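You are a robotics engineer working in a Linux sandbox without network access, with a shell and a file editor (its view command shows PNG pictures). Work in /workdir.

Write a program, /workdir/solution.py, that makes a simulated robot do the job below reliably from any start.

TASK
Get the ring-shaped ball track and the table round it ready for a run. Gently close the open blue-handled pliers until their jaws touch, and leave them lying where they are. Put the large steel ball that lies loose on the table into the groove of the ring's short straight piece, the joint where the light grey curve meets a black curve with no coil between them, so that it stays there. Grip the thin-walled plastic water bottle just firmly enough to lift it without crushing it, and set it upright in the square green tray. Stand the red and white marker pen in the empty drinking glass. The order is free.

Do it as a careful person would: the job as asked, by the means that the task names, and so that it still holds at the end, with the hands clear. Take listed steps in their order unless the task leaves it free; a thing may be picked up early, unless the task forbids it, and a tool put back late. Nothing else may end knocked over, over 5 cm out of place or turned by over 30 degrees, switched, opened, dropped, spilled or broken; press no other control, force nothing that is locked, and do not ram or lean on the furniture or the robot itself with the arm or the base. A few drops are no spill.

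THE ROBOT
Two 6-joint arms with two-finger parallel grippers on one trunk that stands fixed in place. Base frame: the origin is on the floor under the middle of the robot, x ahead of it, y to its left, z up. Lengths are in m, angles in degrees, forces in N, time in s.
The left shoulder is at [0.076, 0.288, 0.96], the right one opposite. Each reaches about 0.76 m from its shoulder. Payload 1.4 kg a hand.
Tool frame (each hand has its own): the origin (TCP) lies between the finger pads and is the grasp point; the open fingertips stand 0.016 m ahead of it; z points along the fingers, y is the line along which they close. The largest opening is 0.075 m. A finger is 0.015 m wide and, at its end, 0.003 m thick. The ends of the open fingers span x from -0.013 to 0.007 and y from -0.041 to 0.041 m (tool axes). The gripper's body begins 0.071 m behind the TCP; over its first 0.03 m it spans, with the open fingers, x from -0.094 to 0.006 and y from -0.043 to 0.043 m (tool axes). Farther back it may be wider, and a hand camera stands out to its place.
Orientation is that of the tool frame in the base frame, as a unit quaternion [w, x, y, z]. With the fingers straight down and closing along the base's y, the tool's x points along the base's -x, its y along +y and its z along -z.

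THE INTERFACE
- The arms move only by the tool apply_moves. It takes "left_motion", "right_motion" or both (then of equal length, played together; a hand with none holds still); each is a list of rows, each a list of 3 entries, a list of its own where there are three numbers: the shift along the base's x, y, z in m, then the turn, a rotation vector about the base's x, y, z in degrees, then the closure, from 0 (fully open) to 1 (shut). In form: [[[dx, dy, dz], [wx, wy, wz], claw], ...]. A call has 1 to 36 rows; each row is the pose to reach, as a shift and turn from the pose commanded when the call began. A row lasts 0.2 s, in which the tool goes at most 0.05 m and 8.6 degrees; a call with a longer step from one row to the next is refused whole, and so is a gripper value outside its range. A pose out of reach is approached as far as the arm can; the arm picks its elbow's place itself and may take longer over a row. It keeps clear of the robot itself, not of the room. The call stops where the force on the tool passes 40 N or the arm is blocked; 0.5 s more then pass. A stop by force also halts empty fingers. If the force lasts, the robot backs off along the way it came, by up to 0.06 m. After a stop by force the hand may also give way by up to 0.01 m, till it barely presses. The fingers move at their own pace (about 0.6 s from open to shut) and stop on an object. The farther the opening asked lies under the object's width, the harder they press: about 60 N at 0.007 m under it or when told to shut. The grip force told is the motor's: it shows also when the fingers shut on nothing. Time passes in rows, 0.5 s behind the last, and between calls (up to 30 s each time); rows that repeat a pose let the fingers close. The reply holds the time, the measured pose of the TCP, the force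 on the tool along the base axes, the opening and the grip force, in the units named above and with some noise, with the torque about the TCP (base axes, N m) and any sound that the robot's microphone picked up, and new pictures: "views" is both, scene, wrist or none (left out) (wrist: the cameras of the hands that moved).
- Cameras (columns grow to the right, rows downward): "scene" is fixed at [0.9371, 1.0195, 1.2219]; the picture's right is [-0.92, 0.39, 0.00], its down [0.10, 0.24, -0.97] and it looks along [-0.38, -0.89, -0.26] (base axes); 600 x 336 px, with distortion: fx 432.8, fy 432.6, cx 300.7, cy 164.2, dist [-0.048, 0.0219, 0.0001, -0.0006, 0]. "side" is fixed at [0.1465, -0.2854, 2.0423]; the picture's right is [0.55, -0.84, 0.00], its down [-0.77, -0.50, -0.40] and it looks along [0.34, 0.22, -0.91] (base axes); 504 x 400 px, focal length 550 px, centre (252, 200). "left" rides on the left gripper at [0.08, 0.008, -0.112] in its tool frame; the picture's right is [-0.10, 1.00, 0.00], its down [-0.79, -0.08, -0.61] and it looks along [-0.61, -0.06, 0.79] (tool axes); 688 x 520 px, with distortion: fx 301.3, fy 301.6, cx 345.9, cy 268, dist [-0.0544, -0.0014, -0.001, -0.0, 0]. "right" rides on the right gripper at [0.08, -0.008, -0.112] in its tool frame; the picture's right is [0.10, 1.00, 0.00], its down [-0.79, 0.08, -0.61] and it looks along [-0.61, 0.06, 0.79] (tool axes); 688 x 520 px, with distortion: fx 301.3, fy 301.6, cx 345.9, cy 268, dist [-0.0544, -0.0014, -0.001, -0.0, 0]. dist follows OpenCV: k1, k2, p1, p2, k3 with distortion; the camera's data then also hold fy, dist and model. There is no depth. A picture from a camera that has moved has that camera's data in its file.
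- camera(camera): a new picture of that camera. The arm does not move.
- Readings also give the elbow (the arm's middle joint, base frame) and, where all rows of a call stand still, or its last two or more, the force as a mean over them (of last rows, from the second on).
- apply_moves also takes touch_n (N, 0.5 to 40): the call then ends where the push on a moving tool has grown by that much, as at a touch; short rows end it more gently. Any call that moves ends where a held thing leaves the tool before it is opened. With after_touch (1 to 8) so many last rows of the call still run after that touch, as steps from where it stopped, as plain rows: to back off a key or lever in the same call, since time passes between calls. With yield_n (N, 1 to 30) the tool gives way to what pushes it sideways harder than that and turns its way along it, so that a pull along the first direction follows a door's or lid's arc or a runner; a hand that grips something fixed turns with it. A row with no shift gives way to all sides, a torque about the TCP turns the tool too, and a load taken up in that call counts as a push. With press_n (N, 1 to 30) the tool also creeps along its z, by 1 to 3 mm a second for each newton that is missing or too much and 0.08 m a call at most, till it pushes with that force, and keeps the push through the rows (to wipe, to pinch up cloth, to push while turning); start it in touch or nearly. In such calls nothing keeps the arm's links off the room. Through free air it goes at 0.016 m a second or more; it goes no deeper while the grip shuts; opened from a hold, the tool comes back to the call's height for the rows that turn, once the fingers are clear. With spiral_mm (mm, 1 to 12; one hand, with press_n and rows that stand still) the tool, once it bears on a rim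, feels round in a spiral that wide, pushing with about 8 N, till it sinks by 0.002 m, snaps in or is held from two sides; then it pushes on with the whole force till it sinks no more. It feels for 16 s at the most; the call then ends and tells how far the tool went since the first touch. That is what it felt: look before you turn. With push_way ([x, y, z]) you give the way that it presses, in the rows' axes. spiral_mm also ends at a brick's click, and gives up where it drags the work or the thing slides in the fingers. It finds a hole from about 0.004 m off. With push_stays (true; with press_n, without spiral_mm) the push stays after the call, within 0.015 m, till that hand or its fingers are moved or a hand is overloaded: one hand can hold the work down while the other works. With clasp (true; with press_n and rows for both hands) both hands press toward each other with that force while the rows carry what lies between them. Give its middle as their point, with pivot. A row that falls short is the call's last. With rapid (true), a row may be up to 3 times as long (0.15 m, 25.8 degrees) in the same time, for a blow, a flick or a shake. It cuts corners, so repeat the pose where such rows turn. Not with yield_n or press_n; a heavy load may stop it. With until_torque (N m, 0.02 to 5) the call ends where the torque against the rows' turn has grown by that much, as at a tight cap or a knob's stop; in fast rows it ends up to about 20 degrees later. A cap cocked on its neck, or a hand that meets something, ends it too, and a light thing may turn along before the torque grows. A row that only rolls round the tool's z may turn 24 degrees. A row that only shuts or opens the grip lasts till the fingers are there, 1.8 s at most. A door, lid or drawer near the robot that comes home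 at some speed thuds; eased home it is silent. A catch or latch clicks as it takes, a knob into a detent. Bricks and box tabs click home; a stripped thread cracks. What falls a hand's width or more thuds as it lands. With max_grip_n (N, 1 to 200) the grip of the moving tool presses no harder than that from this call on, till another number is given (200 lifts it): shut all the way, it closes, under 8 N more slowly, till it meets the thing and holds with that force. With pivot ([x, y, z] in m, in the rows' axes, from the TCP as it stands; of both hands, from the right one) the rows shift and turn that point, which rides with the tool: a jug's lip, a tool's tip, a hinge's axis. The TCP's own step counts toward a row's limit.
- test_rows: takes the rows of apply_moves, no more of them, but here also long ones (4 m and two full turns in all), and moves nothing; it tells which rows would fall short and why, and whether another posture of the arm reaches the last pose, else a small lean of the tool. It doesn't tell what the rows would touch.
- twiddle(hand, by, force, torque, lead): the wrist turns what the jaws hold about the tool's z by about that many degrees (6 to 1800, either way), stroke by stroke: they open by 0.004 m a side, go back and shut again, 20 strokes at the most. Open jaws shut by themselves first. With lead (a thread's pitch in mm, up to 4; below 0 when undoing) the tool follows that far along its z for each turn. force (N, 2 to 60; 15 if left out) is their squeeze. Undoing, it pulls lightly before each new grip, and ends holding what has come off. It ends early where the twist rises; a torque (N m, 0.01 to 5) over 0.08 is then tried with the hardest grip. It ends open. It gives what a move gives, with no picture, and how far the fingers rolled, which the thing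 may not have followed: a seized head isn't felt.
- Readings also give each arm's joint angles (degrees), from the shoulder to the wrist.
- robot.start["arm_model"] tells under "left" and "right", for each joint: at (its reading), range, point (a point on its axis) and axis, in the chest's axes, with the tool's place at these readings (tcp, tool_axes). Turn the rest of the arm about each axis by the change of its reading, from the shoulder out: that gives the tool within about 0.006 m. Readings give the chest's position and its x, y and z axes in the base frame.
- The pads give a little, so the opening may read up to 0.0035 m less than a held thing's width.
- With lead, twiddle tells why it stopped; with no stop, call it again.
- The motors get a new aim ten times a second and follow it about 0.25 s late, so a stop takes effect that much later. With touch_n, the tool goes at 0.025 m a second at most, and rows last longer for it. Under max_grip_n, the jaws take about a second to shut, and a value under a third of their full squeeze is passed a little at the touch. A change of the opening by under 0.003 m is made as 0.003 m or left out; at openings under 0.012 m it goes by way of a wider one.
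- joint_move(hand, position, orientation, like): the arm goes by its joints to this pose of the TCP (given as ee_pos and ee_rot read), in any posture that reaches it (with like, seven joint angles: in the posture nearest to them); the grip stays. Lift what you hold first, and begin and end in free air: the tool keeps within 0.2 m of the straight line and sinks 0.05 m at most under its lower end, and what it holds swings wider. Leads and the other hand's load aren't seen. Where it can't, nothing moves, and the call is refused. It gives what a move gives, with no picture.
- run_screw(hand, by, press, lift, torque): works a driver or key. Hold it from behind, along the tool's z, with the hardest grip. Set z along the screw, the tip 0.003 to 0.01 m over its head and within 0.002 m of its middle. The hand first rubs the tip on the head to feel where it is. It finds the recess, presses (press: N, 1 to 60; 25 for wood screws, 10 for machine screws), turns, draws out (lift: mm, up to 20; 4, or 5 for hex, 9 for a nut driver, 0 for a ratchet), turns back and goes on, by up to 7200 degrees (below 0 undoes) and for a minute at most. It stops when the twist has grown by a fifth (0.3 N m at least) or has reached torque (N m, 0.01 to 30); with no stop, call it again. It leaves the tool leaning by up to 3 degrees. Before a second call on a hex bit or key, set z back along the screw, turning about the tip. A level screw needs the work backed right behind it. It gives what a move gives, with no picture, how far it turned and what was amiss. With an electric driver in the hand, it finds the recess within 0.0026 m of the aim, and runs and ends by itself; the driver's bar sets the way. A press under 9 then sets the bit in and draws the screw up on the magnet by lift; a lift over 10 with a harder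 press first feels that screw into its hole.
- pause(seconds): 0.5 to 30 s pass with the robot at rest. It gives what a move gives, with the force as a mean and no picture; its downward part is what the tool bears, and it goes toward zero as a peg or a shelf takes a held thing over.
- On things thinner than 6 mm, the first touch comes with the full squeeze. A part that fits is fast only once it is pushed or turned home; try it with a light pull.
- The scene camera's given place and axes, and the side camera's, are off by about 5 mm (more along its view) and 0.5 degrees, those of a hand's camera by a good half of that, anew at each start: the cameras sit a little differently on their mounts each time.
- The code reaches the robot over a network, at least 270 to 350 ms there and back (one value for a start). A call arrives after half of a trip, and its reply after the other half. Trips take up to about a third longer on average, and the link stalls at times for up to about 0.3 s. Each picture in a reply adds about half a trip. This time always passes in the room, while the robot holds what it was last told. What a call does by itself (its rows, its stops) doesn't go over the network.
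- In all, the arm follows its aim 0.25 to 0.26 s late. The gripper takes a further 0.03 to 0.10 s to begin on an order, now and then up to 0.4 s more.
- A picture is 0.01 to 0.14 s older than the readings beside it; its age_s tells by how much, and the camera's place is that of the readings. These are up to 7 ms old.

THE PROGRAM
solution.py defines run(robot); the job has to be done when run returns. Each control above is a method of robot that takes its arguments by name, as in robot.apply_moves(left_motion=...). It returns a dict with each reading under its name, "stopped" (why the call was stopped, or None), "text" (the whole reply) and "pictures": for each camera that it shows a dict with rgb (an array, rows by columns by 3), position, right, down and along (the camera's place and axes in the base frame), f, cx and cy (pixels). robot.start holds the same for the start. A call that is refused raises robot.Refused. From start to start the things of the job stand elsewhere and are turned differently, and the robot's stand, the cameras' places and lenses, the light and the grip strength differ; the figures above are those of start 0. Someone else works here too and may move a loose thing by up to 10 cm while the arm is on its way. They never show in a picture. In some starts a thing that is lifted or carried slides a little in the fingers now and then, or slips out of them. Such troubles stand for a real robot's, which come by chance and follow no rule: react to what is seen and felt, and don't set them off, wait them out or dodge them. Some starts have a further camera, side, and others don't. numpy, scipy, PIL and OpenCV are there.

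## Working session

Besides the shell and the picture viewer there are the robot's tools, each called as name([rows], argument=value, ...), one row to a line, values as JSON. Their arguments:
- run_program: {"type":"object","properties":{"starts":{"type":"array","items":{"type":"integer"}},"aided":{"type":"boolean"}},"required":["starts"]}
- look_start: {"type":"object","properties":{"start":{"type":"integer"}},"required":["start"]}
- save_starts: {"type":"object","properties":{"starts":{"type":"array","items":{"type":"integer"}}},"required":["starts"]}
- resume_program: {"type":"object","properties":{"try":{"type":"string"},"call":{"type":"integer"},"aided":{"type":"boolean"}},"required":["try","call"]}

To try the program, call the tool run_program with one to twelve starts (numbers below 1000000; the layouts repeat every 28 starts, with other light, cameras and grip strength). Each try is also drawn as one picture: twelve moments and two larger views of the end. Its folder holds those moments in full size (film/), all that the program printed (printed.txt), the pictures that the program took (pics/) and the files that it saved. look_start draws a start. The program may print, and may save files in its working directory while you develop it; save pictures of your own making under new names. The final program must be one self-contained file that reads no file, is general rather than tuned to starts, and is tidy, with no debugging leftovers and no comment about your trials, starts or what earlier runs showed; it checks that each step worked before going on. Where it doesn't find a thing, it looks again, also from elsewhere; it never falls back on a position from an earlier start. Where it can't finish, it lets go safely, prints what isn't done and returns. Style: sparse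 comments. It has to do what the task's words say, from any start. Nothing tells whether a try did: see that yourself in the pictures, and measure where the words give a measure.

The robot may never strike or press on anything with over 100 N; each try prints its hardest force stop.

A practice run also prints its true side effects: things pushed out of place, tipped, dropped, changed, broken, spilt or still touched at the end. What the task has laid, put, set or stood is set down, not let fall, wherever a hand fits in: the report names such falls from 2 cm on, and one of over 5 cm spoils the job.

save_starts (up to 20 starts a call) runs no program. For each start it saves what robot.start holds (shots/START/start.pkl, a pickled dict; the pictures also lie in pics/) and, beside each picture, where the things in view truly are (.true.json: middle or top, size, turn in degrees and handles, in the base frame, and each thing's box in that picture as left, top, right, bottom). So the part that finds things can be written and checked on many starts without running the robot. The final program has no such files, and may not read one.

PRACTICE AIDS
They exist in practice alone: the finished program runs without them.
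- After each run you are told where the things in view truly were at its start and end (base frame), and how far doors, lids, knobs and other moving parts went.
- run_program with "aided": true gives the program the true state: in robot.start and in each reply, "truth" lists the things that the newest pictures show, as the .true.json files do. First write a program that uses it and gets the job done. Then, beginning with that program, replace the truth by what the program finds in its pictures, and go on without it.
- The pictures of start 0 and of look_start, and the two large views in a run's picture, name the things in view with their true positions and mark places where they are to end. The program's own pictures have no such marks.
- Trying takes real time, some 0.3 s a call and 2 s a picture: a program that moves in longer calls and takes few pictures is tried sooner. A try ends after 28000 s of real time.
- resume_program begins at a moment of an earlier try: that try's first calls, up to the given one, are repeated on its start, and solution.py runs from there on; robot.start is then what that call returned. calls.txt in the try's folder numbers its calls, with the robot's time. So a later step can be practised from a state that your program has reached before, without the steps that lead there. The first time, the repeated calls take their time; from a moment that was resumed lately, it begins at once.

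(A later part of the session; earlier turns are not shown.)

View /tmp/m.png

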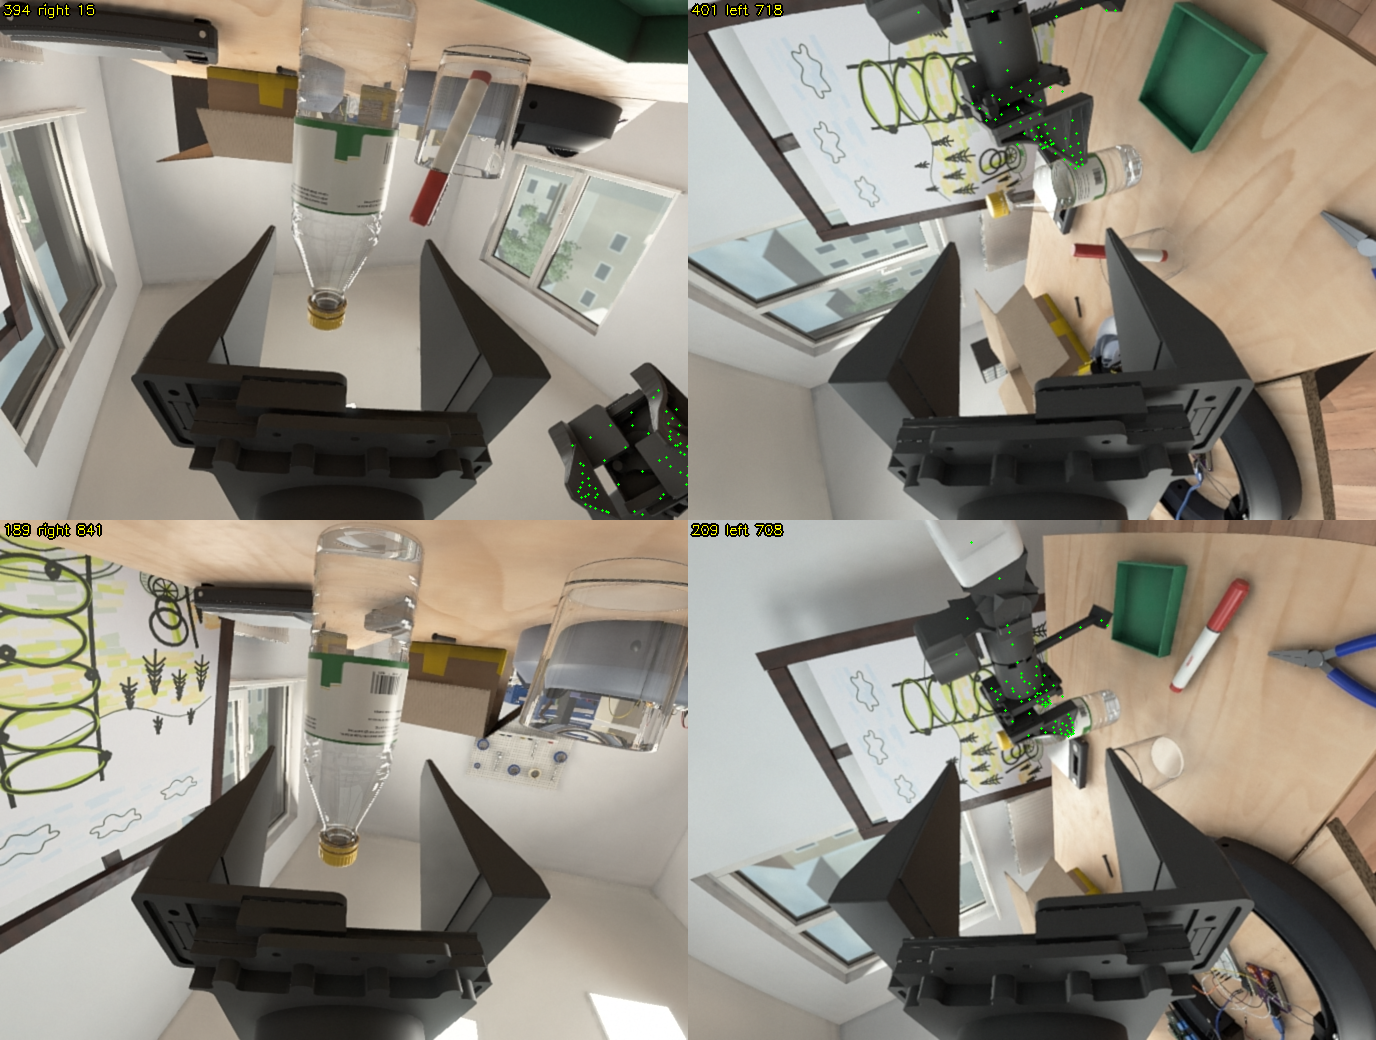

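```bash
cd /workdir; wc -l src/*.py; cat src/a_kin.py src/b_cal.py
```

```text
  155 src/a_kin.py
  286 src/b_cal.py
  275 src/c_see.py
   95 src/d_solids.py
  309 src/e_arm.py
  202 src/f_job.py
  325 src/g_tasks.py
 1647 total
"""Closes the pliers, seats the ball, stands the pen in the glass and sets the bottle in the tray."""
from collections import Counter
from contextlib import suppress
from dataclasses import dataclass
from itertools import combinations, product

import cv2
import numpy as np
from scipy.sparse.csgraph import dijkstra
from scipy.spatial import Delaunay
from scipy.spatial.transform import Rotation

HANDS = ("left", "right")
SIDE = {"left": 1.0, "right": -1.0}
UP = np.array([0.0, 0.0, 1.0])

# Shapes of the things, in metres.
BALL_RADIUS = 0.009
PEN_RADIUS, PEN_HALF = 0.009, 0.068
GLASS_RADIUS, GLASS_TOP, GLASS_FLOOR = 0.039, 0.092, 0.011
BOTTLE_RADIUS, BOTTLE_TOP, LID_RADIUS, LID_HEIGHT = 0.032, 0.216, 0.014, 0.206
TRAY_HALF, TRAY_TOP = 0.05, 0.02
# One handle of the shut pliers, from the pivot.
HANDLE = np.array([[-0.0185, 0.0104], [-0.0240, 0.0135], [-0.0326, 0.0179], [-0.0410, 0.0214], [-0.0494, 0.0244],
                   [-0.0574, 0.0262], [-0.0654, 0.0272], [-0.0730, 0.0269], [-0.0805, 0.0258], [-0.0873, 0.0243],
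                   [-0.0920, 0.0232]])
STRAIGHT, CURVE_RADIUS, GROOVE_HEIGHT = 0.04, 0.15, 0.051
# Corners of the track's cross-section: inward from the groove, height, and the side that is solid.
TRACK_CORNERS = [(-0.033, 0.0, 1), (-0.033, 0.041, 1), (-0.01, 0.063, -1), (0.0095, 0.054, -1), (0.0235, 0.0385, -1),
                 (0.0235, 0.0, -1)]


class Failed(Exception):
    """A step did not work out."""


class NoWay(Failed):
    """No clear way was found for a step."""


def unit(v):
    return v / np.maximum(np.linalg.norm(v, axis=-1, keepdims=True), 1e-12)


def norm(v):
    return np.linalg.norm(v, axis=-1)


def turn(axis, degrees):
    a = np.radians(np.asarray(degrees, float))
    i, j = (axis + 1) % 3, (axis + 2) % 3
    m = np.zeros(a.shape + (3, 3))
    m[..., axis, axis] = 1
    m[..., i, i] = m[..., j, j] = np.cos(a)
    m[..., j, i] = np.sin(a)
    m[..., i, j] = -np.sin(a)
    return m


def level(degrees):
    return turn(2, degrees)[..., 0]


def bearing(v):
    return np.degrees(np.arctan2(v[..., 1], v[..., 0]))


def inverted(m):
    return np.swapaxes(m, -1, -2)


def rotvec(m):
    return Rotation.from_matrix(m).as_rotvec()


def rotmat(v):
    return Rotation.from_rotvec(v).as_matrix()


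def grid(*axes):
    return np.array(list(product(*axes)), float)


def circle(radius, count=24):
    return radius * level(np.arange(count) * 360 / count)[:, :2]


# ---------------------------------------------------------------- kinematics

# Joints, in degrees: yaw, shoulder, elbow, wrist pitch, wrist swing, roll.
LOWER = np.array([-148.0, -88, 13.8, -88, -88, -118])
UPPER = np.array([148.0, 118, 175, 88, 88, 118])
UPPER_ARM = np.array([0, 0, 0.264])
FOREARM = np.array([0.245, 0, 0.06])
WRIST = np.array([0, 0, -0.074])
TOOL = np.array([0.044, 0, 0.1663])
SHOULDER = np.array([0.02, 0, 0])
FINGERS_DOWN = np.diag([-1.0, 1, -1])


def arm_base(hand):
    return np.array([0.06, 0.3 * SIDE[hand], 0.96])


def from_reading(hand, r):
    s = SIDE[hand]
    return np.array([-s * r[0], r[1], r[3], r[4], s * (r[5] - 90), s * r[6]])


def to_reading(hand, q):
    s = SIDE[hand]
    return [float(a) for a in (-s * q[0], q[1], 0, q[2], q[3], 90 + s * q[4], s * q[5])]


def links(hand, q):
    """Origin and axes of the upper arm, forearm, wrist and tool."""
    yaw, shoulder, elbow, pitch, swing, roll = np.moveaxis(np.asarray(q, float), -1, 0)
    base = turn(2, yaw)
    r1 = base @ turn(1, shoulder)
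    r2 = base @ turn(1, shoulder + elbow - 90)
    r3 = base @ turn(1, shoulder + elbow + pitch - 180)
    r4 = r3 @ turn(0, swing) @ turn(2, roll) @ FINGERS_DOWN
    p1 = arm_base(hand) + base @ SHOULDER
    p2 = p1 + r1 @ UPPER_ARM
    p3 = p2 + r2 @ FOREARM
    return (p1, r1), (p2, r2), (p3, r3), (p3 + r3 @ WRIST + r4 @ TOOL, r4)


def forward(hand, q):
    return links(hand, q)[3]


def inverse(hand, p, r):
    """Elbow-up joint angles for tool poses; NaN where out of reach."""
    w = p - r @ TOOL - arm_base(hand)
    yaw = bearing(w)
    m = turn(2, -yaw) @ r @ FINGERS_DOWN
    lean = np.arctan2(m[..., 0, 2], m[..., 2, 2])
    lean = np.where(lean > np.pi / 2, lean - 2 * np.pi, lean)
    swing = -np.arcsin(np.clip(m[..., 1, 2], -1, 1))
    roll = np.arctan2(m[..., 1, 0], m[..., 1, 1])
    out = norm(w[..., :2]) - SHOULDER[0] - WRIST[2] * np.sin(lean)
    up = w[..., 2] - WRIST[2] * np.cos(lean)
    a, b = norm(UPPER_ARM), norm(FOREARM)
    cosine = (out**2 + up**2 - a * a - b * b) / (2 * a * b)
    bend = np.arccos(np.where(np.abs(cosine) <= 1, cosine, np.nan))
    shoulder = np.arctan2(out, up) - np.arctan2(b * np.sin(bend), a + b * np.cos(bend))
    elbow = bend + np.arctan2(FOREARM[2], FOREARM[0])
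    rest = np.stack([shoulder, elbow, lean + np.pi - shoulder - elbow, swing, roll], -1)
    return np.concatenate([yaw[..., None], np.degrees(rest)], -1)


def tool_axes(heading, tilt, roll=0.0, swing=0.0):
    """Fingers tilted from straight down toward the heading."""
    return turn(2, heading) @ turn(1, -np.asarray(tilt)) @ turn(0, swing) @ turn(2, roll) @ FINGERS_DOWN


# ---------------------------------------------------------------- cameras and calibration

CAMERA_AT = {h: np.array([0.08, 0.008 * SIDE[h], -0.1112]) for h in HANDS}
FINGERTIPS = np.array([[0.0056, -0.0395, 0.0153], [0.0056, 0.0395, 0.0153]])
# Errors of an arm: joint offsets (degrees), the camera mount's turn (degrees) and shift (mm), the give of
# shoulder, elbow and wrist under their own weight (degrees per N m), and the tool's shift at WORK_POSE (mm).
ARM_USUAL = np.r_[np.zeros(12), 0.03, 0.08, 0.25, np.zeros(3)]
ARM_SPREAD = np.array([0.6, 0.6, 0.8, 3.5, 2.0, 3.5, 0.3, 0.3, 0.3, 3.0, 3.0, 3.0, 0.03, 0.08, 0.15, 6.0, 6.0, 6.0])
WORK_POSE = np.array([15.0, 50, 85, 30, 0, 0])
POSTURE_SPREAD = np.r_[0.2, 0.2, 0.2, 0.4, 0.4, 0.4, np.full(9, 1e-4), 1.5, 1.5, 1.5]
PICTURE_SPREAD = np.array([0.0015] * 3 + [0.0004] * 3)


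def joint_error(errors, q):
    shoulder, elbow, pitch = np.moveaxis(np.radians(q[..., 1:4]), -1, 0)
    on_wrist = 1.3 * np.sin(shoulder + elbow + pitch) * np.cos(np.radians(q[..., 4]))
    on_elbow = on_wrist + 4.4 * np.sin(shoulder + elbow - 0.24)
    on_shoulder = on_elbow + 7.8 * np.sin(shoulder)
    error = np.broadcast_to(errors[:6], q.shape).copy()
    error[..., 1:4] += errors[12:15] * np.stack([on_shoulder, on_elbow, on_wrist], -1)
    return error


def mirrored(hand, q):
    return np.asarray(q, float) * [-SIDE[hand], 1, 1, 1, -SIDE[hand], -SIDE[hand]]


def base_shift(hand, errors):
    q = mirrored(hand, WORK_POSE)
    return errors[15:] / 1000 + forward(hand, q)[0] - forward(hand, q + joint_error(errors, q))[0]


def true_pose(hand, errors, q):
    p, r = forward(hand, q + joint_error(errors, q))
    return p + base_shift(hand, errors), r


class View:
    """A hand camera's picture with the pose it was taken from."""

    def __init__(self, hand, picture, reading, in_front=()):
        self.hand = hand
        self.rgb = np.ascontiguousarray(picture["rgb"])
        self.size = self.rgb.shape[1::-1]
        self.focal = np.array([picture["f"], picture.get("fy", picture["f"])])
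        self.centre = np.array([picture["cx"], picture["cy"]])
        self.dist = np.array(picture.get("dist", np.zeros(5)), float)
        self.joints = from_reading(hand, reading[hand + "_joint angles"])
        self.gap = reading[hand + "_finger_gap"]
        read_axes = rotmat(rotvec(np.stack([picture[k] for k in ("right", "down", "along")], 1)))
        self.mount = forward(hand, self.joints)[1].T @ read_axes
        self.in_front = in_front
        self.cache = {}
        self.place(ARM_USUAL)

    def place(self, errors):
        self.errors = errors
        self.at, self.axes = self.pose_with(errors)

    def pose_with(self, errors):
        p, r = true_pose(self.hand, errors, self.joints)
        return p + r @ (CAMERA_AT[self.hand] + errors[9:12] / 1000), r @ rotmat(np.radians(errors[6:9])) @ self.mount

    def pixels_on_tool(self, errors, points):
        p, r = true_pose(self.hand, errors, self.joints)
        at, axes = self.pose_with(errors)
        return self.pixels((p + points @ r.T - at) @ axes)

    def pixels(self, local):
        depth = np.maximum(local[..., 2], 1e-4)
        x, y = local[..., 0] / depth, local[..., 1] / depth
        k1, k2, p1, p2, k3 = self.dist
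        r2 = np.minimum(x * x + y * y, 3.2)
        gain = 1 + r2 * (k1 + r2 * (k2 + r2 * k3))
        u = x * gain + 2 * p1 * x * y + p2 * (r2 + 2 * x * x)
        v = y * gain + 2 * p2 * x * y + p1 * (r2 + 2 * y * y)
        pixels = np.stack([u, v], -1) * self.focal + self.centre
        return np.where((x * x + y * y < 3.2)[..., None], pixels, -999.0)

    def project(self, points):
        return self.pixels((points - self.at) @ self.axes)

    def local_rays(self, pixels):
        matrix = np.array([[self.focal[0], 0, self.centre[0]], [0, self.focal[1], self.centre[1]], [0, 0, 1]])
        flat = cv2.undistortPoints(np.asarray(pixels, float).reshape(-1, 1, 2), matrix, self.dist)[:, 0]
        return unit(np.c_[flat, np.ones(len(flat))])

    def layer(self, make):
        if make not in self.cache:
            self.cache[make] = make(self)
        return self.cache[make]


def hand_parts(gap):
    """Corner points, in the tool frame, of convex pieces that cover what a hand's camera sees of it."""
    profile = np.array([[0.007, 0.016, 0.003], [-0.009, 0.016, 0.003], [0.007, -0.056, 0.028],
                        [-0.05, -0.056, 0.028], [-0.088, -0.056, 0.006], [0.007, -0.066, 0.028]])
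    parts = [grid([-0.094, 0.006], [-0.05, 0.05], [-0.062, -0.1])]
    for side in (-1, 1):
        parts.append(np.array([[x, side * (gap / 2 + k * t), z] for x, z, t in profile for k in (0, 1)]))
        parts.append(grid([-0.09, 0.007], [side * (gap / 2 + 0.028), 0], [-0.057, -0.07]))
    return parts


def unhidden(view):
    """1 where the picture is clear of the robot and what it holds."""
    mask = np.ones(view.size[::-1], np.uint8)
    for part in hand_parts(view.gap):
        pixels = view.pixels_on_tool(view.errors, part)
        cv2.fillConvexPoly(mask, cv2.convexHull(pixels[pixels[:, 0] > -900].round().astype(np.int32)), 0)
    for ball in view.in_front:
        local = (ball[:3] - view.at) @ view.axes
        rim = view.pixels(local + ball[3] * circle(1, 8) @ np.linalg.svd(local[None])[2][1:])
        if (rim[:, 0] > -900).sum() > 2:
            cv2.fillConvexPoly(mask, cv2.convexHull(rim[rim[:, 0] > -900].round().astype(np.int32)), 0)
    return cv2.erode(mask, np.ones((7, 7), np.uint8))


def find_fingertips(views):
    """Pixels of the two open fingertips: the hand is what stays dark in all its pictures."""
    steady = np.percentile([v.rgb.max(2) for v in views], 70, axis=0).astype(np.float32)
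    tips = []
    for guess in views[0].pixels_on_tool(ARM_USUAL, FINGERTIPS):
        x, y = np.round(guess).astype(int) - [32, 30]
        patch = cv2.resize(steady[y:y + 72, x:x + 64], None, fx=4, fy=4, interpolation=cv2.INTER_CUBIC)
        dark = patch < (np.percentile(patch[-24:], 10) + np.median(patch[:100])) / 2
        count, labels = cv2.connectedComponents(dark.astype(np.uint8))
        at_foot = np.bincount(labels[-1], minlength=count + 1)[1:]
        rows, columns = np.nonzero(labels == at_foot.argmax() + 1)
        if len(rows) < 500 or rows.min() < 3:
            return None
        top = rows <= np.sort(rows)[40] + 16
        tips.append(np.array([columns[top].mean(), rows[top].mean()]) / 4 - 0.375 + [x, y])
    return np.array(tips)


def features(view):
    grey = cv2.GaussianBlur(cv2.cvtColor(view.rgb, cv2.COLOR_RGB2GRAY), (0, 0), 0.7)
    grey = cv2.createCLAHE(3, (6, 6)).apply(grey)
    sift = cv2.SIFT_create(2500, 3, 0.02, 10, 1.6, True)
    points, codes = sift.detectAndCompute(grey, cv2.erode(unhidden(view), np.ones((13, 13), np.uint8)))
    if len(points) < 8:
        return np.zeros((0, 3)), np.zeros((0, 128), np.float32)
    return view.local_rays([p.pt for p in points]), np.sqrt(codes / codes.sum(1, keepdims=True))


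def match(a, b, gate):
    """Rays to the same spots in two views, sought within gate radians of the epipolar plane."""
    (rays_a, codes_a), (rays_b, codes_b) = a.layer(features), b.layer(features)
    if min(len(rays_a), len(rays_b)) < 8 or norm(b.at - a.at) < 0.02:
        return rays_a[:0], rays_b[:0]
    base = unit(b.at - a.at)
    da, db = (rays_a @ a.axes.T).astype(np.float32), (rays_b @ b.axes.T).astype(np.float32)
    likeness = codes_a @ codes_b.T
    likeness[np.abs(unit(np.cross(base, da)).astype(np.float32) @ db.T) > gate] = 0
    likeness[(da @ base)[:, None] < (db @ base)[None] - gate] = 0
    rows, best = np.arange(len(da)), likeness.argmax(1)
    first = likeness[rows, best]
    mutual = first >= likeness.max(0)[best]
    likeness[rows, best] = 0
    keep = mutual & (first > 0.9) & (1 - first < 0.6 * (1 - likeness.max(1)))
    return rays_a[keep], rays_b[best[keep]]


def epipolar_misses(a, b, rays_a, rays_b):
    """Misses in pixels, and their slopes by the turn and shift of both cameras."""
    da, db, base = rays_a @ a.axes.T, rays_b @ b.axes.T, b.at - a.at
    across_a, across_b, normal = np.cross(db, base), np.cross(base, da), np.cross(da, db)
    size = np.maximum(np.hypot(norm(across_a), norm(across_b)), 0.2 * norm(base))[:, None]
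    miss, on_a, on_b = (normal @ base)[:, None] / size, (da @ base)[:, None], (db @ base)[:, None]
    stretch = 2 * base - on_a * da - on_b * db
    slope = np.c_[np.cross(da, across_a), -normal, np.cross(db, across_b), normal]
    slope -= miss / size * np.c_[on_a * across_b, -stretch, -on_b * across_a, stretch]
    return a.focal[0] * miss[:, 0], a.focal[0] * slope / size


def crossing_heights(a, b, rays_a, rays_b):
    """Heights at which matched rays cross, with the same slopes, and how sure each height is."""
    def heights(move):
        da, db = rays_a @ (rotmat(move[:3]) @ a.axes).T, rays_b @ (rotmat(move[6:9]) @ b.axes).T
        at, normal = a.at + move[3:6], np.cross(da, db)
        depth = np.sum(np.cross(b.at + move[9:] - at, db) * normal, 1) / (norm(normal) ** 2 + 1e-9)
        return at[2] + da[:, 2] * depth

    height = heights(np.zeros(12))
    slope = np.stack([(heights(step) - height) / 1e-5 for step in np.eye(12) * 1e-5], 1)
    return height, slope, 0.4 / a.focal[0] * norm(slope[:, [0, 1, 2, 6, 7, 8]]) + 0.0003


def pose_slope(view):
    """How the camera turns and shifts with each of its arm's errors."""
    at, axes = view.pose_with(view.errors)
    poses = [view.pose_with(view.errors + step) for step in np.eye(len(ARM_USUAL)) * 0.01]
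    return np.array([np.r_[rotvec(r @ axes.T), p - at] for p, r in poses]).T / 0.01


def fingertip_misses(view, tips):
    def miss(errors):
        return (view.pixels_on_tool(errors, FINGERTIPS) - tips).ravel() / 0.4

    now = miss(view.errors)
    return now, np.stack([(miss(view.errors + step) - now) / 0.01 for step in np.eye(len(ARM_USUAL)) * 0.01], 1)


def robust(miss, slope):
    weight = 1 / (1 + miss * miss)
    return miss * weight, slope * weight[:, None]


def newton_step(terms):
    miss, slope = (np.concatenate(part) for part in zip(*terms))
    return -np.linalg.solve(slope.T @ slope, slope.T @ miss)


class Calibration:
    """The arms' errors and the table's height that make the survey pictures agree."""

    def __init__(self, views):
        self.views = views
        size = len(ARM_USUAL)
        usual = np.r_[ARM_USUAL, ARM_USUAL, np.zeros(6 * len(views) + 1)]
        spread = np.r_[ARM_SPREAD, ARM_SPREAD, np.tile(PICTURE_SPREAD, len(views)), 1e3]
        self._apply(usual)
        own = [[view for view in views if view.hand == hand] for hand in HANDS]
        tips = [find_fingertips(group) for group in own]
        x = usual
        for fine, gate, scales in ((False, 0.25, np.geomspace(30, 1, 18)), (True, 0.008, np.geomspace(2, 0.8, 8))):
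            pairs = [(i, j, *match(views[i], views[j], gate)) for i, j in combinations(range(len(views)), 2)]
            pairs = [pair for pair in pairs if len(pair[2]) >= 6]
            if fine:
                x[-1] = self._table_level(pairs)
            for scale in scales:
                slopes = np.zeros((len(views), 6, len(x)))
                for k, view in enumerate(views):
                    slopes[k, :, size * HANDS.index(view.hand) + np.arange(size)] = pose_slope(view).T
                    slopes[k, :, 2 * size + 6 * k + np.arange(6)] = np.eye(6)
                terms = [((x - usual) / spread, np.diag(1 / spread))]
                for i, j, rays_a, rays_b in pairs:
                    both = np.r_[slopes[i], slopes[j]]
                    miss, slope = epipolar_misses(views[i], views[j], rays_a, rays_b)
                    terms.append(robust(miss / scale, slope @ both / scale))
                    if fine:
                        height, slope, doubt = crossing_heights(views[i], views[j], rays_a, rays_b)
                        slope = slope @ both - np.eye(len(x))[-1]
                        weight = (np.abs(miss) < 1.2) / (2 * scale * doubt)
                        terms.append(robust((height - x[-1]) * weight, slope * weight[:, None]))
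                for n in range(2):
                    if tips[n] is not None:
                        miss, slope = fingertip_misses(own[n][0], tips[n])
                        terms.append((miss, np.pad(slope, ((0, 0), (n * size, len(x) - (n + 1) * size)))))
                x = x + newton_step(terms)
                self._apply(x)
        self._table_level(pairs)
        self.table = x[-1]

    def _apply(self, x):
        size = len(ARM_USUAL)
        self.errors = dict(zip(HANDS, x[:2 * size].reshape(2, size)))
        for view, own in zip(self.views, x[2 * size:-1].reshape(-1, 6)):
            view.place(self.errors[view.hand])
            view.axes, view.at = rotmat(own[:3]) @ view.axes, view.at + own[3:]

    def _table_level(self, pairs):
        levels = np.arange(0.6, 0.9, 0.0005)
        votes = np.zeros(len(levels))
        for i, j, *rays in pairs:
            height, _, doubt = crossing_heights(self.views[i], self.views[j], *rays)
            good = (np.abs(epipolar_misses(self.views[i], self.views[j], *rays)[0]) < 0.8) & (doubt < 0.004)
            votes += np.exp(-0.5 * ((height[good] - levels[:, None]) / 0.002) ** 2).sum(1)
        self.support = votes.max()
        return levels[votes.argmax()]

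    def locate(self, view):
        """Refits the arm's errors, for this picture's posture, to what the picture shares with the survey."""
        usual = self.errors[view.hand]
        view.place(usual)
        pairs = [(other, *match(view, other, 0.03)) for other in self.views]
        for scale in np.geomspace(5, 0.8, 9):
            miss, slope = (np.concatenate(part) for part in zip(*(epipolar_misses(view, *pair) for pair in pairs)))
            prior = (view.errors - usual) / POSTURE_SPREAD, np.diag(1 / POSTURE_SPREAD)
            view.place(view.errors + newton_step([prior, robust(miss / scale, slope[:, :6] @ pose_slope(view) / scale)]))
        view.support = np.sum(np.abs(miss) < 1)
        if view.support < 40:
            view.place(usual)
```

```bash
cd /workdir; cat src/d_solids.py src/e_arm.py
```

```text
# ---------------------------------------------------------------- obstacles

# The robot is covered by balls (x, y, z, radius); a solid is a function that gives the distance to it.
FINGER = np.array([[x, radius, z, radius]
                   for z, back, radius in ((0.014, -0.007, 0.002), (0.007, -0.012, 0.002), (-0.003, -0.02, 0.003),
                                           (-0.015, -0.032, 0.004), (-0.029, -0.05, 0.007), (-0.046, -0.082, 0.012))
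                   for x in np.linspace(back + radius, 0.007 - radius, 3 if z > -0.01 else 4)])
PALM = np.r_[grid(np.linspace(-0.082, -0.006, 4), np.linspace(-0.038, 0.038, 4), [-0.073], [0.015]),
             grid([-0.044], [0], [-0.1, -0.125, -0.15, -0.175], [0.032]), [[-0.083, 0, -0.098, 0.02]],
             grid([0.02, 0.05], [0], [-0.13], [0.015]), grid([0.086], [-0.008, 0.008], [-0.12], [0.019])]
UPPER_ARM_BALLS = grid([0], [0], [0.1, 0.18, 0.264], [0.05])
FOREARM_BALLS = np.r_[grid([0.05, 0.1, 0.15, 0.2], [0], [0.06], [0.042]), [[0.245, 0, 0.06, 0.04]]]
WRIST_BALLS = np.array([[0, 0, -0.074, 0.038], [0.065, 0, -0.074, 0.036], [0.04, 0, -0.03, 0.03]])
LOADS = {
    None: np.zeros((0, 4)),
    "ball": np.array([[0, 0, BALL_RADIUS, BALL_RADIUS]]),
    "pen": grid(np.linspace(PEN_RADIUS - PEN_HALF, PEN_HALF - PEN_RADIUS, 11), [0], [PEN_RADIUS], [PEN_RADIUS]),
    "bottle": np.r_[np.c_[circle(0.026, 10), np.full((10, 2), 0.006)], grid([0], [0], np.arange(0.033, 0.13, 0.024), [0.033]),
                    [[0, 0, 0.16, 0.025], [0, 0, 0.198, 0.02]]],
}


def moved(balls, p, r):
    centres = p[..., None, :] + balls[:, :3] @ inverted(r)
    return np.concatenate([centres, np.broadcast_to(balls[:, 3:], centres.shape[:-1] + (1,))], -1)


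def finger_balls(gap):
    one = FINGER + [0, gap / 2, 0, 0]
    return np.r_[one, one * [1, -1, 1, 1]]


def post(a, b, radius, height, wall=None):
    """An upright solid around the line from a to b on the table; hollow if its wall's thickness is given."""
    def distance(points):
        along, offset = (b - a)[:2], (points - a)[..., :2]
        share = np.clip(offset @ along / (along @ along + 1e-12), 0, 1)
        side = norm(offset - share[..., None] * along) - radius
        side = side if wall is None else np.abs(side + wall / 2) - wall / 2
        above = points[..., 2] - a[2] - height
        return np.where((side > 0) & (above > 0), np.hypot(side, above), np.maximum(side, above))

    return distance


def track_solid(ring):
    corners = np.array(TRACK_CORNERS)[:, :2]
    normals = unit(np.diff(corners, axis=0))[:, ::-1] * [-1, 1]

    def distance(points):
        local = (points - ring.point(0, CURVE_RADIUS + STRAIGHT / 2)) @ turn(2, ring.yaw)
        inward = CURVE_RADIUS - norm(np.maximum(np.abs(local[..., :2]) - STRAIGHT / 2, 0))
        section = np.stack([inward, local[..., 2]], -1)
        return (section @ normals.T - np.sum(corners[:-1] * normals, 1)).max(-1)

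    return distance


def solids_of(name, thing):
    point, at = thing.point, thing.at
    if name == "ring":
        reach = CURVE_RADIUS + STRAIGHT / 2
        coils = [point(-reach, reach), point(reach, reach), point(0, 2 * reach)]
        return [track_solid(thing), post(point(0, reach), point(0, reach), 0.11, 0.07),
                post(point(-0.031, -0.013), point(-0.031, -0.02), 0.007, 0.073),
                post(point(-0.031, 0.019), point(-0.031, 0.019), 0.007, 0.06)] + [post(c, c, 0.045, 0.08) for c in coils]
    if name == "tray":
        corners = [point(*corner) for corner in (TRAY_HALF - 0.002) * np.array([[1, 1], [1, -1], [-1, -1], [-1, 1]])]
        return [post(corners[k - 1], corners[k], 0.002, TRAY_TOP) for k in range(4)]
    if name == "bottle":
        return [post(at, at, radius, height) for radius, height in ((BOTTLE_RADIUS, 0.14), (0.027, 0.17), (0.018, BOTTLE_TOP))]
    if name == "glass":
        return [post(at, at, GLASS_RADIUS + 0.001, GLASS_TOP, wall=0.004)]
    if name == "pen":
        return [post(point(-0.06), point(0.06), PEN_RADIUS, 2 * PEN_RADIUS)]
    if name == "standing pen":
        return [post(point(0.02), point(0.05), 0.014, 0.135)]
    if name in ("ball", "seated ball"):
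        return [post(at, at, BALL_RADIUS, 2 * BALL_RADIUS)]
    handles = [[point(*handle[k]) for k in (0, 4, 7, -1)] for handle in pliers_handles(thing.opening)]
    return [post(at, point(0.034), 0.01, 0.008)] + [post(h[k], h[k + 1], 0.005, 0.01) for h in handles for k in range(3)]


def balls_solid(balls):
    def distance(points):
        squares = np.sum(points**2, -1)[..., None] - 2 * points @ balls[:, :3].T + np.sum(balls[:, :3] ** 2, 1)
        return (np.sqrt(np.abs(squares)) - balls[:, 3]).min(-1)

    return distance


def clearance(balls, solids):
    return np.min([(solid(balls[..., :3]) - balls[..., 3]).min(-1) for solid in solids], 0)


# ---------------------------------------------------------------- moving the arms

FULL_GAP = 0.075
PARK = [-20, 0, 92, 76, 0, 0]
# How far a joint's command has to lead it, going down and going up (degrees); refined as the arm moves.
USUAL_LEAD = np.array([[-0.2, -0.9, -0.9, -0.4, -0.3, -0.25], [0.2, 0.7, 0.3, 0.7, 0.3, 0.25]])
GIVE = np.array([0.72, 0.72, 0.72, 5, 5, 5])  # degrees per N m


def slack(q):
    """Degrees to the nearest joint limit; below 0 where out of reach."""
    return np.nan_to_num(np.minimum(q - LOWER, UPPER - q).min(-1), nan=-99)


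class Arm:
    def __init__(self, job, hand):
        self.job, self.hand = job, hand
        self.errors = ARM_USUAL
        self.command = self.joints
        self.leads = USUAL_LEAD.copy()
        self.last_way = np.zeros(6)
        self.closure = 0.0
        self.holding, self.weight, self.held_gap = None, 0.0, 0.0
        self.held = np.zeros(3), np.eye(3)
        self.picked = self.way_out = None

    @property
    def joints(self):
        return from_reading(self.hand, self.job.reading[self.hand + "_joint angles"])

    @property
    def gap(self):
        return self.job.reading[self.hand + "_finger_gap"]

    @property
    def grip(self):
        return self.job.reading[self.hand + "_grip_force"]

    @property
    def load(self):
        return moved(LOADS[self.holding], *self.held)

    @property
    def other(self):
        return self.job.arms[HANDS[self.hand == "left"]]

    def pose(self, q=None):
        return true_pose(self.hand, self.errors, self.joints if q is None else q)

    def solve(self, p, r):
        q = inverse(self.hand, p - base_shift(self.hand, self.errors), r)
        return q - joint_error(self.errors, q - self.errors[:6])

    def sag(self, q):
        """How far the command has to lead the joints for each newton that hangs on the tool."""
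        rise = forward(self.hand, q[..., None, :] + 0.01 * np.eye(6))[0][..., 2] - forward(self.hand, q)[0][..., 2:]
        return GIVE * np.degrees(rise / 0.01)

    def lead(self):
        return self.command - self.joints - self.weight * self.sag(self.joints)

    def balls(self, q, on_tool):
        shift = base_shift(self.hand, self.errors)
        parts = zip((UPPER_ARM_BALLS, FOREARM_BALLS, WRIST_BALLS, on_tool), links(self.hand, q + joint_error(self.errors, q)))
        return np.concatenate([moved(balls, p + shift, r) for balls, (p, r) in parts], -2)

    def body(self, q=None):
        return self.balls(self.joints if q is None else q, np.r_[PALM, finger_balls(self.gap), self.load])

    def obstacles(self, but=()):
        return self.job.solids(but) + [balls_solid(self.other.body() + [0, 0, 0, 0.01])]

    def line(self, start, p, r, steps=20):
        p0, r0 = self.pose(start)
        share = np.linspace(0, 1, steps)[:, None]
        return self.solve(p0 + share * (p - p0), rotmat(share * rotvec(r @ r0.T)) @ r0)

    def rate(self, p, r, away, gap, touched=()):
        """Cost of going straight from p + away to each pose; the fingers alone may come near what is touched."""
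        q = self.solve(p + np.linspace(0, 1, 4)[:, None, None] * away, r)
        margin = slack(q).min(0)
        able, room = margin > 3, np.full(len(p), -1.0)
        if able.any():
            fingers = moved(finger_balls(gap), *self.pose(q[:, able]))
            solids = self.obstacles(but=("table",) + tuple(touched))
            room[able] = np.minimum(clearance(fingers, solids) + 0.003,
                                    clearance(self.balls(q[:, able], PALM), self.obstacles())).min(0)
        cost = 3 * ramp(room, 0.025, 0.005) ** 2 + ramp(margin, 15, 3) ** 2
        return np.where(room > 0.005, cost, np.inf)

    def route(self, goal, start=None, straight=False, safe=0.03):
        """Legs of a clear way to the goal posture; straight legs keep a load upright."""
        start = self.joints if start is None else start
        random, solids = np.random.default_rng(0), self.obstacles()
        share = random.choice([0, 0.25, 0.5, 0.75, 1], (150, 1))
        spread = random.choice([0.3, 1], (150, 1))
        if straight:
            (p0, p1), (r0, r1) = self.pose(np.array([start, goal]))
            aside = spread * np.c_[random.normal(0, 0.07, (150, 2)), random.uniform(0, 0.16, 150)]
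            vias = self.solve(p0 + share * (p1 - p0) + aside,
                              turn(2, random.normal(0, 8, 150)) @ rotmat(share * rotvec(r1 @ r0.T)) @ r0)
        else:
            vias = start + share * (goal - start) + spread * random.normal([0, -15, 0, -5, 0, 0], 18, (150, 6))
        nodes = np.r_[[start, goal], vias[slack(vias) > 3]]
        room = clearance(self.body(nodes), solids)
        keep = (room > 0.6 * safe) | (np.arange(len(nodes)) < 2)
        nodes, room = nodes[keep], room[keep]
        marks = moved(grid([0, 0.08], [0], [0, -0.2], [0]), *self.pose(nodes))
        lengths = norm(marks[:, None] - marks).max(-1) + 0.0005 * np.abs(nodes[:, None] - nodes).max(-1)
        costs, legs, share = lengths + 0.05, {}, np.linspace(0, 1, 24)
        for _ in range(200):
            before, chain = dijkstra(costs, indices=1, return_predecessors=True)[1], [0]
            if before[0] < 0:
                break
            while chain[-1] != 1:
                chain.append(before[chain[-1]])
            pairs = list(zip(chain, chain[1:]))
            if all(pair in legs for pair in pairs):
                return [legs[pair] for pair in pairs]
            for i, j in (pair for pair in pairs if pair not in legs):
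                leg = self.line(nodes[i], *self.pose(nodes[j]), 24) if straight else np.linspace(nodes[i], nodes[j], 24)
                legs[i, j], legs[j, i], cost = leg, leg[::-1], np.inf
                if slack(leg[1:]).min() > -1:
                    free = clearance(self.body(leg), solids)
                    wanted = np.minimum(room[i] + 0.2 * share * lengths[i, j], room[j] + 0.2 * (1 - share) * lengths[i, j])
                    if free.min() > min(0.01, room[i] - 0.002, room[j] - 0.002):
                        cost = costs[i, j] + 30 * max(0, np.max(np.minimum(wanted, safe) - free))
                costs[i, j] = costs[j, i] = cost
        raise NoWay(f"no clear way for the {self.hand} arm")

    def send(self, commands, closures=None, **options):
        p0, r0 = forward(self.hand, self.command)
        p, r = forward(self.hand, commands)
        closures = np.broadcast_to(self.closure if closures is None else closures, len(commands))
        rows = zip((p - p0).tolist(), np.degrees(rotvec(r @ r0.T)).tolist(), closures.tolist())
        stopped = self.job.call("apply_moves", **{self.hand + "_motion": [list(row) for row in rows]}, **options)["stopped"]
        self.command = self.joints if stopped else commands[-1]
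        if self.holding and (self.gap < self.held_gap - 0.005 or "left the tool" in str(stopped)):
            name, (p, r) = self.holding, self.pose()
            self.unload()
            self.job.slips[name] += 1
            self.way_out = p - 0.07 * r[:, 2], r
            raise Failed(f"the {name} slipped out")
        if stopped:
            raise Failed(f"the {self.hand} arm stopped: {stopped}")

    def follow(self, path, pace=1.0, kick=1.0):
        """Plays a path of postures, easing in and out, with the command leading the joints by their friction."""
        if slack(path[1:]).min() < -3:
            raise Failed(f"out of the {self.hand} arm's reach")
        lead, path = self.lead(), np.r_[[self.joints], path[1:]]
        change = path[-1] - path[len(path) // 2 - 1]
        way = np.sign(change) * (np.abs(change) > 0.04)
        anew = (way != 0) & ((way != self.last_way) | (np.abs(change) > 3))
        usual = np.where(way > 0, self.leads[1], self.leads[0])
        path = path + self.weight * self.sag(path) + lead
        path += kick * anew * (usual - lead) * ramp(np.linspace(0, 1, len(path)), 0, 0.4)[:, None]
        p, r = forward(self.hand, path)
        turned = np.degrees(norm(rotvec(r[1:] @ inverted(r[:-1]))))
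        progress = np.r_[0, np.cumsum(np.maximum(norm(np.diff(p, axis=0)) / 0.042, turned / 6.5) / pace + 1e-6)]
        pieces = int(np.ceil(progress[-1] / 16))
        t = np.linspace(0, 1, int(1.5 * progress[-1] / pieces) + 3)[1:]
        for piece in range(pieces):
            marks = (piece + t * t * (3 - 2 * t)) * progress[-1] / pieces
            self.send(np.stack([np.interp(marks, progress, joint) for joint in path.T], 1))
        self.last_way = np.where(way != 0, way, self.last_way)
        return way * (np.abs(change) > 1)

    def glide(self, path, pace=1.0):
        """Follows a path through free air; an empty hand learns the joints' friction from it."""
        way = self.follow(path, pace) * (self.holding is None)
        for row, sign in enumerate((-1, 1)):
            self.leads[row] += 0.5 * (way == sign) * (np.clip(self.lead(), -2.5, 2.5) - self.leads[row])

    def travel(self, goal, pace=1.0, **options):
        if np.abs(goal - self.joints).max() > 1.5:
            for leg in self.route(goal, **options):
                self.glide(leg, pace)

    def approach(self, p, r, **options):
        """Goes to a pose in free air, to which the hand returns when it backs out."""
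        self.way_out = None
        self.travel(self.solve(p, r), **options)
        self.way_out = p, r

    def back_out(self):
        way_out, self.way_out = self.way_out, None
        if way_out:
            self.slide(*way_out, 0.3)

    def hold(self, name):
        """Notes how a thing that the fingers have closed on, and so centred, sits in the hand."""
        self.holding, self.held_gap, self.picked = name, self.gap, self.job.things.pop(name)
        p, r = self.pose()
        self.held = r.T @ (self.picked.at - p), r.T @ turn(2, self.picked.yaw)
        self.held[0][1] -= self.load[:, 1].mean()

    def carried(self):
        p, r = self.pose()
        return p + r @ self.held[0], r @ self.held[1]

    def placing(self, at, axes):
        """Tool poses that give the held thing these poses."""
        r = axes @ self.held[1].T
        return at - r @ self.held[0], r

    def unload(self):
        if self.holding:
            at, axes = self.carried()
            self.job.things[self.holding] = Thing(np.r_[at[:2], self.job.calibration.table], bearing(axes[:, 0]))
        self.holding, self.weight = None, 0.0

    def bear(self, weight):
        """Takes up a weight, or hands it over to what it stands on."""
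        self.send(np.linspace(self.command, self.command + (weight - self.weight) * self.sag(self.joints), 13)[1:])
        self.weight = weight

    def slide(self, p, r, pace=0.4):
        self.follow(self.line(self.joints, p, r), pace)

    def reach(self, p, r, within=0.0015, pace=0.4):
        """Goes straight to a pose, and corrects what friction leaves over."""
        self.slide(p, r, pace)
        for n in range(6):
            self.rest()
            if norm(self.pose()[0] - p) < within * (1 + n / 4):
                break
            self.follow(self.line(self.joints, p, r, 4), 0.3, kick=0.85 ** (n + 1))

    def lower(self, p, r, within=0.0012, tries=4):
        """Comes down to a pose at which something may touch, without forcing it."""
        for n in range(tries):
            self.follow(self.line(self.joints, p, r, 8), 0.15, kick=1.0 if n == 0 else 0.5)
            self.rest()
            if self.pose()[0][2] - p[2] < within:
                break

    def rest(self):
        for _ in range(5):
            before = np.array(self.job.reading[self.hand + "_ee_pos"])
            if norm(self.job.call("pause", seconds=0.5)[self.hand + "_ee_pos"] - before) < 0.0006:
                break

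    def park(self):
        q = mirrored(self.hand, PARK)
        if self.job.calibration:
            self.errors = self.job.calibration.errors[self.hand]
            self.travel(q)
        else:
            self.glide(np.linspace(self.joints, q, 24))
        p, r = forward(self.hand, q)
        x, y, z, w = Rotation.from_matrix(r).as_quat().tolist()
        self.job.call("joint_move", hand=self.hand, position=p.tolist(), orientation=[w, x, y, z], like=to_reading(self.hand, q))
        self.command = q
        if self.closure:
            self.open()

    def open(self, gap=FULL_GAP, rows=2, **options):
        if self.weight:
            self.bear(0)
        self.unload()
        self.closure = max(0.0, 1 - gap / FULL_GAP)
        closures = np.linspace(1 - self.gap / FULL_GAP, self.closure, rows + 1)[1:]
        self.send(np.tile(self.command, (rows, 1)), np.clip(closures, 0, 1), **options)

    def squeeze(self, force):
        self.closure = 1.0
        for _ in range(6):
            before = self.gap
            self.send(np.tile(self.command, (4, 1)), max_grip_n=force)
            if abs(before - self.gap) < 0.0005:
                break

    def look(self, at_load=False):
        """A picture; unless it is meant to show what the other hand holds, that counts as hiding the scene."""
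        self.rest()
        picture = self.job.robot.camera(camera=self.hand)["pictures"][self.hand]
        other = self.other.body()
        view = View(self.hand, picture, self.job.reading, other[:len(other) - at_load * len(self.other.load)])
        if self.job.calibration:
            self.job.calibration.locate(view)
            self.errors = view.errors
        return view

    def aim(self, points, unlike=(), clear_of=()):
        """Takes the camera to where it sees all the points, from a side unlike that of the given views."""
        points = np.array(points)
        target = points.mean(0)
        heading, tilt, roll, distance = grid(range(0, 360, 20), range(5, 70, 12), range(0, 360, 30), (0.25, 0.32, 0.42, 0.55)).T
        r = tool_axes(heading, tilt, roll)
        eyes = target - distance[:, None] * (r @ unit(np.array([-0.27, 0, 1])))
        q = self.solve(eyes - r @ CAMERA_AT[self.hand], r)
        q, eyes, r = (values[slack(q) > 5] for values in (q, eyes, r))
        seen = unit(points - eyes[:, None]) @ r
        off_picture = ramp(np.abs(seen[..., 0] + 0.26), 0.2, 0.32) + ramp(np.abs(seen[..., 1]), 0.45, 0.65)
        sights = eyes[:, None, None] + np.linspace(0, 0.8, 12)[:, None] * (points - eyes[:, None])[:, :, None]
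        opaque = [balls_solid(self.other.body())] + self.job.solids(but=set(self.job.things) - {"bottle"} | {"table"})
        in_sight = np.min([solid(sights).min(-1) for solid in opaque], 0)
        cost = np.sum(3 * off_picture + 2 * ramp(in_sight, 0.04, 0), 1) + 2 * norm(eyes - target)
        cost += 0.002 * np.abs(q - self.joints).max(-1)
        for view in unlike:
            cost += 2 * ramp(norm(unit(eyes - target) - unit(view.at - target)), 0.6, 0)
        solids = self.obstacles() + [balls_solid(balls.reshape(-1, 4)) for balls in clear_of]
        for k in np.argsort(cost):
            if clearance(self.body(q[k]), solids) > 0.04:
                return self.travel(q[k])
        raise NoWay(f"no viewpoint for the {self.hand} camera")
```

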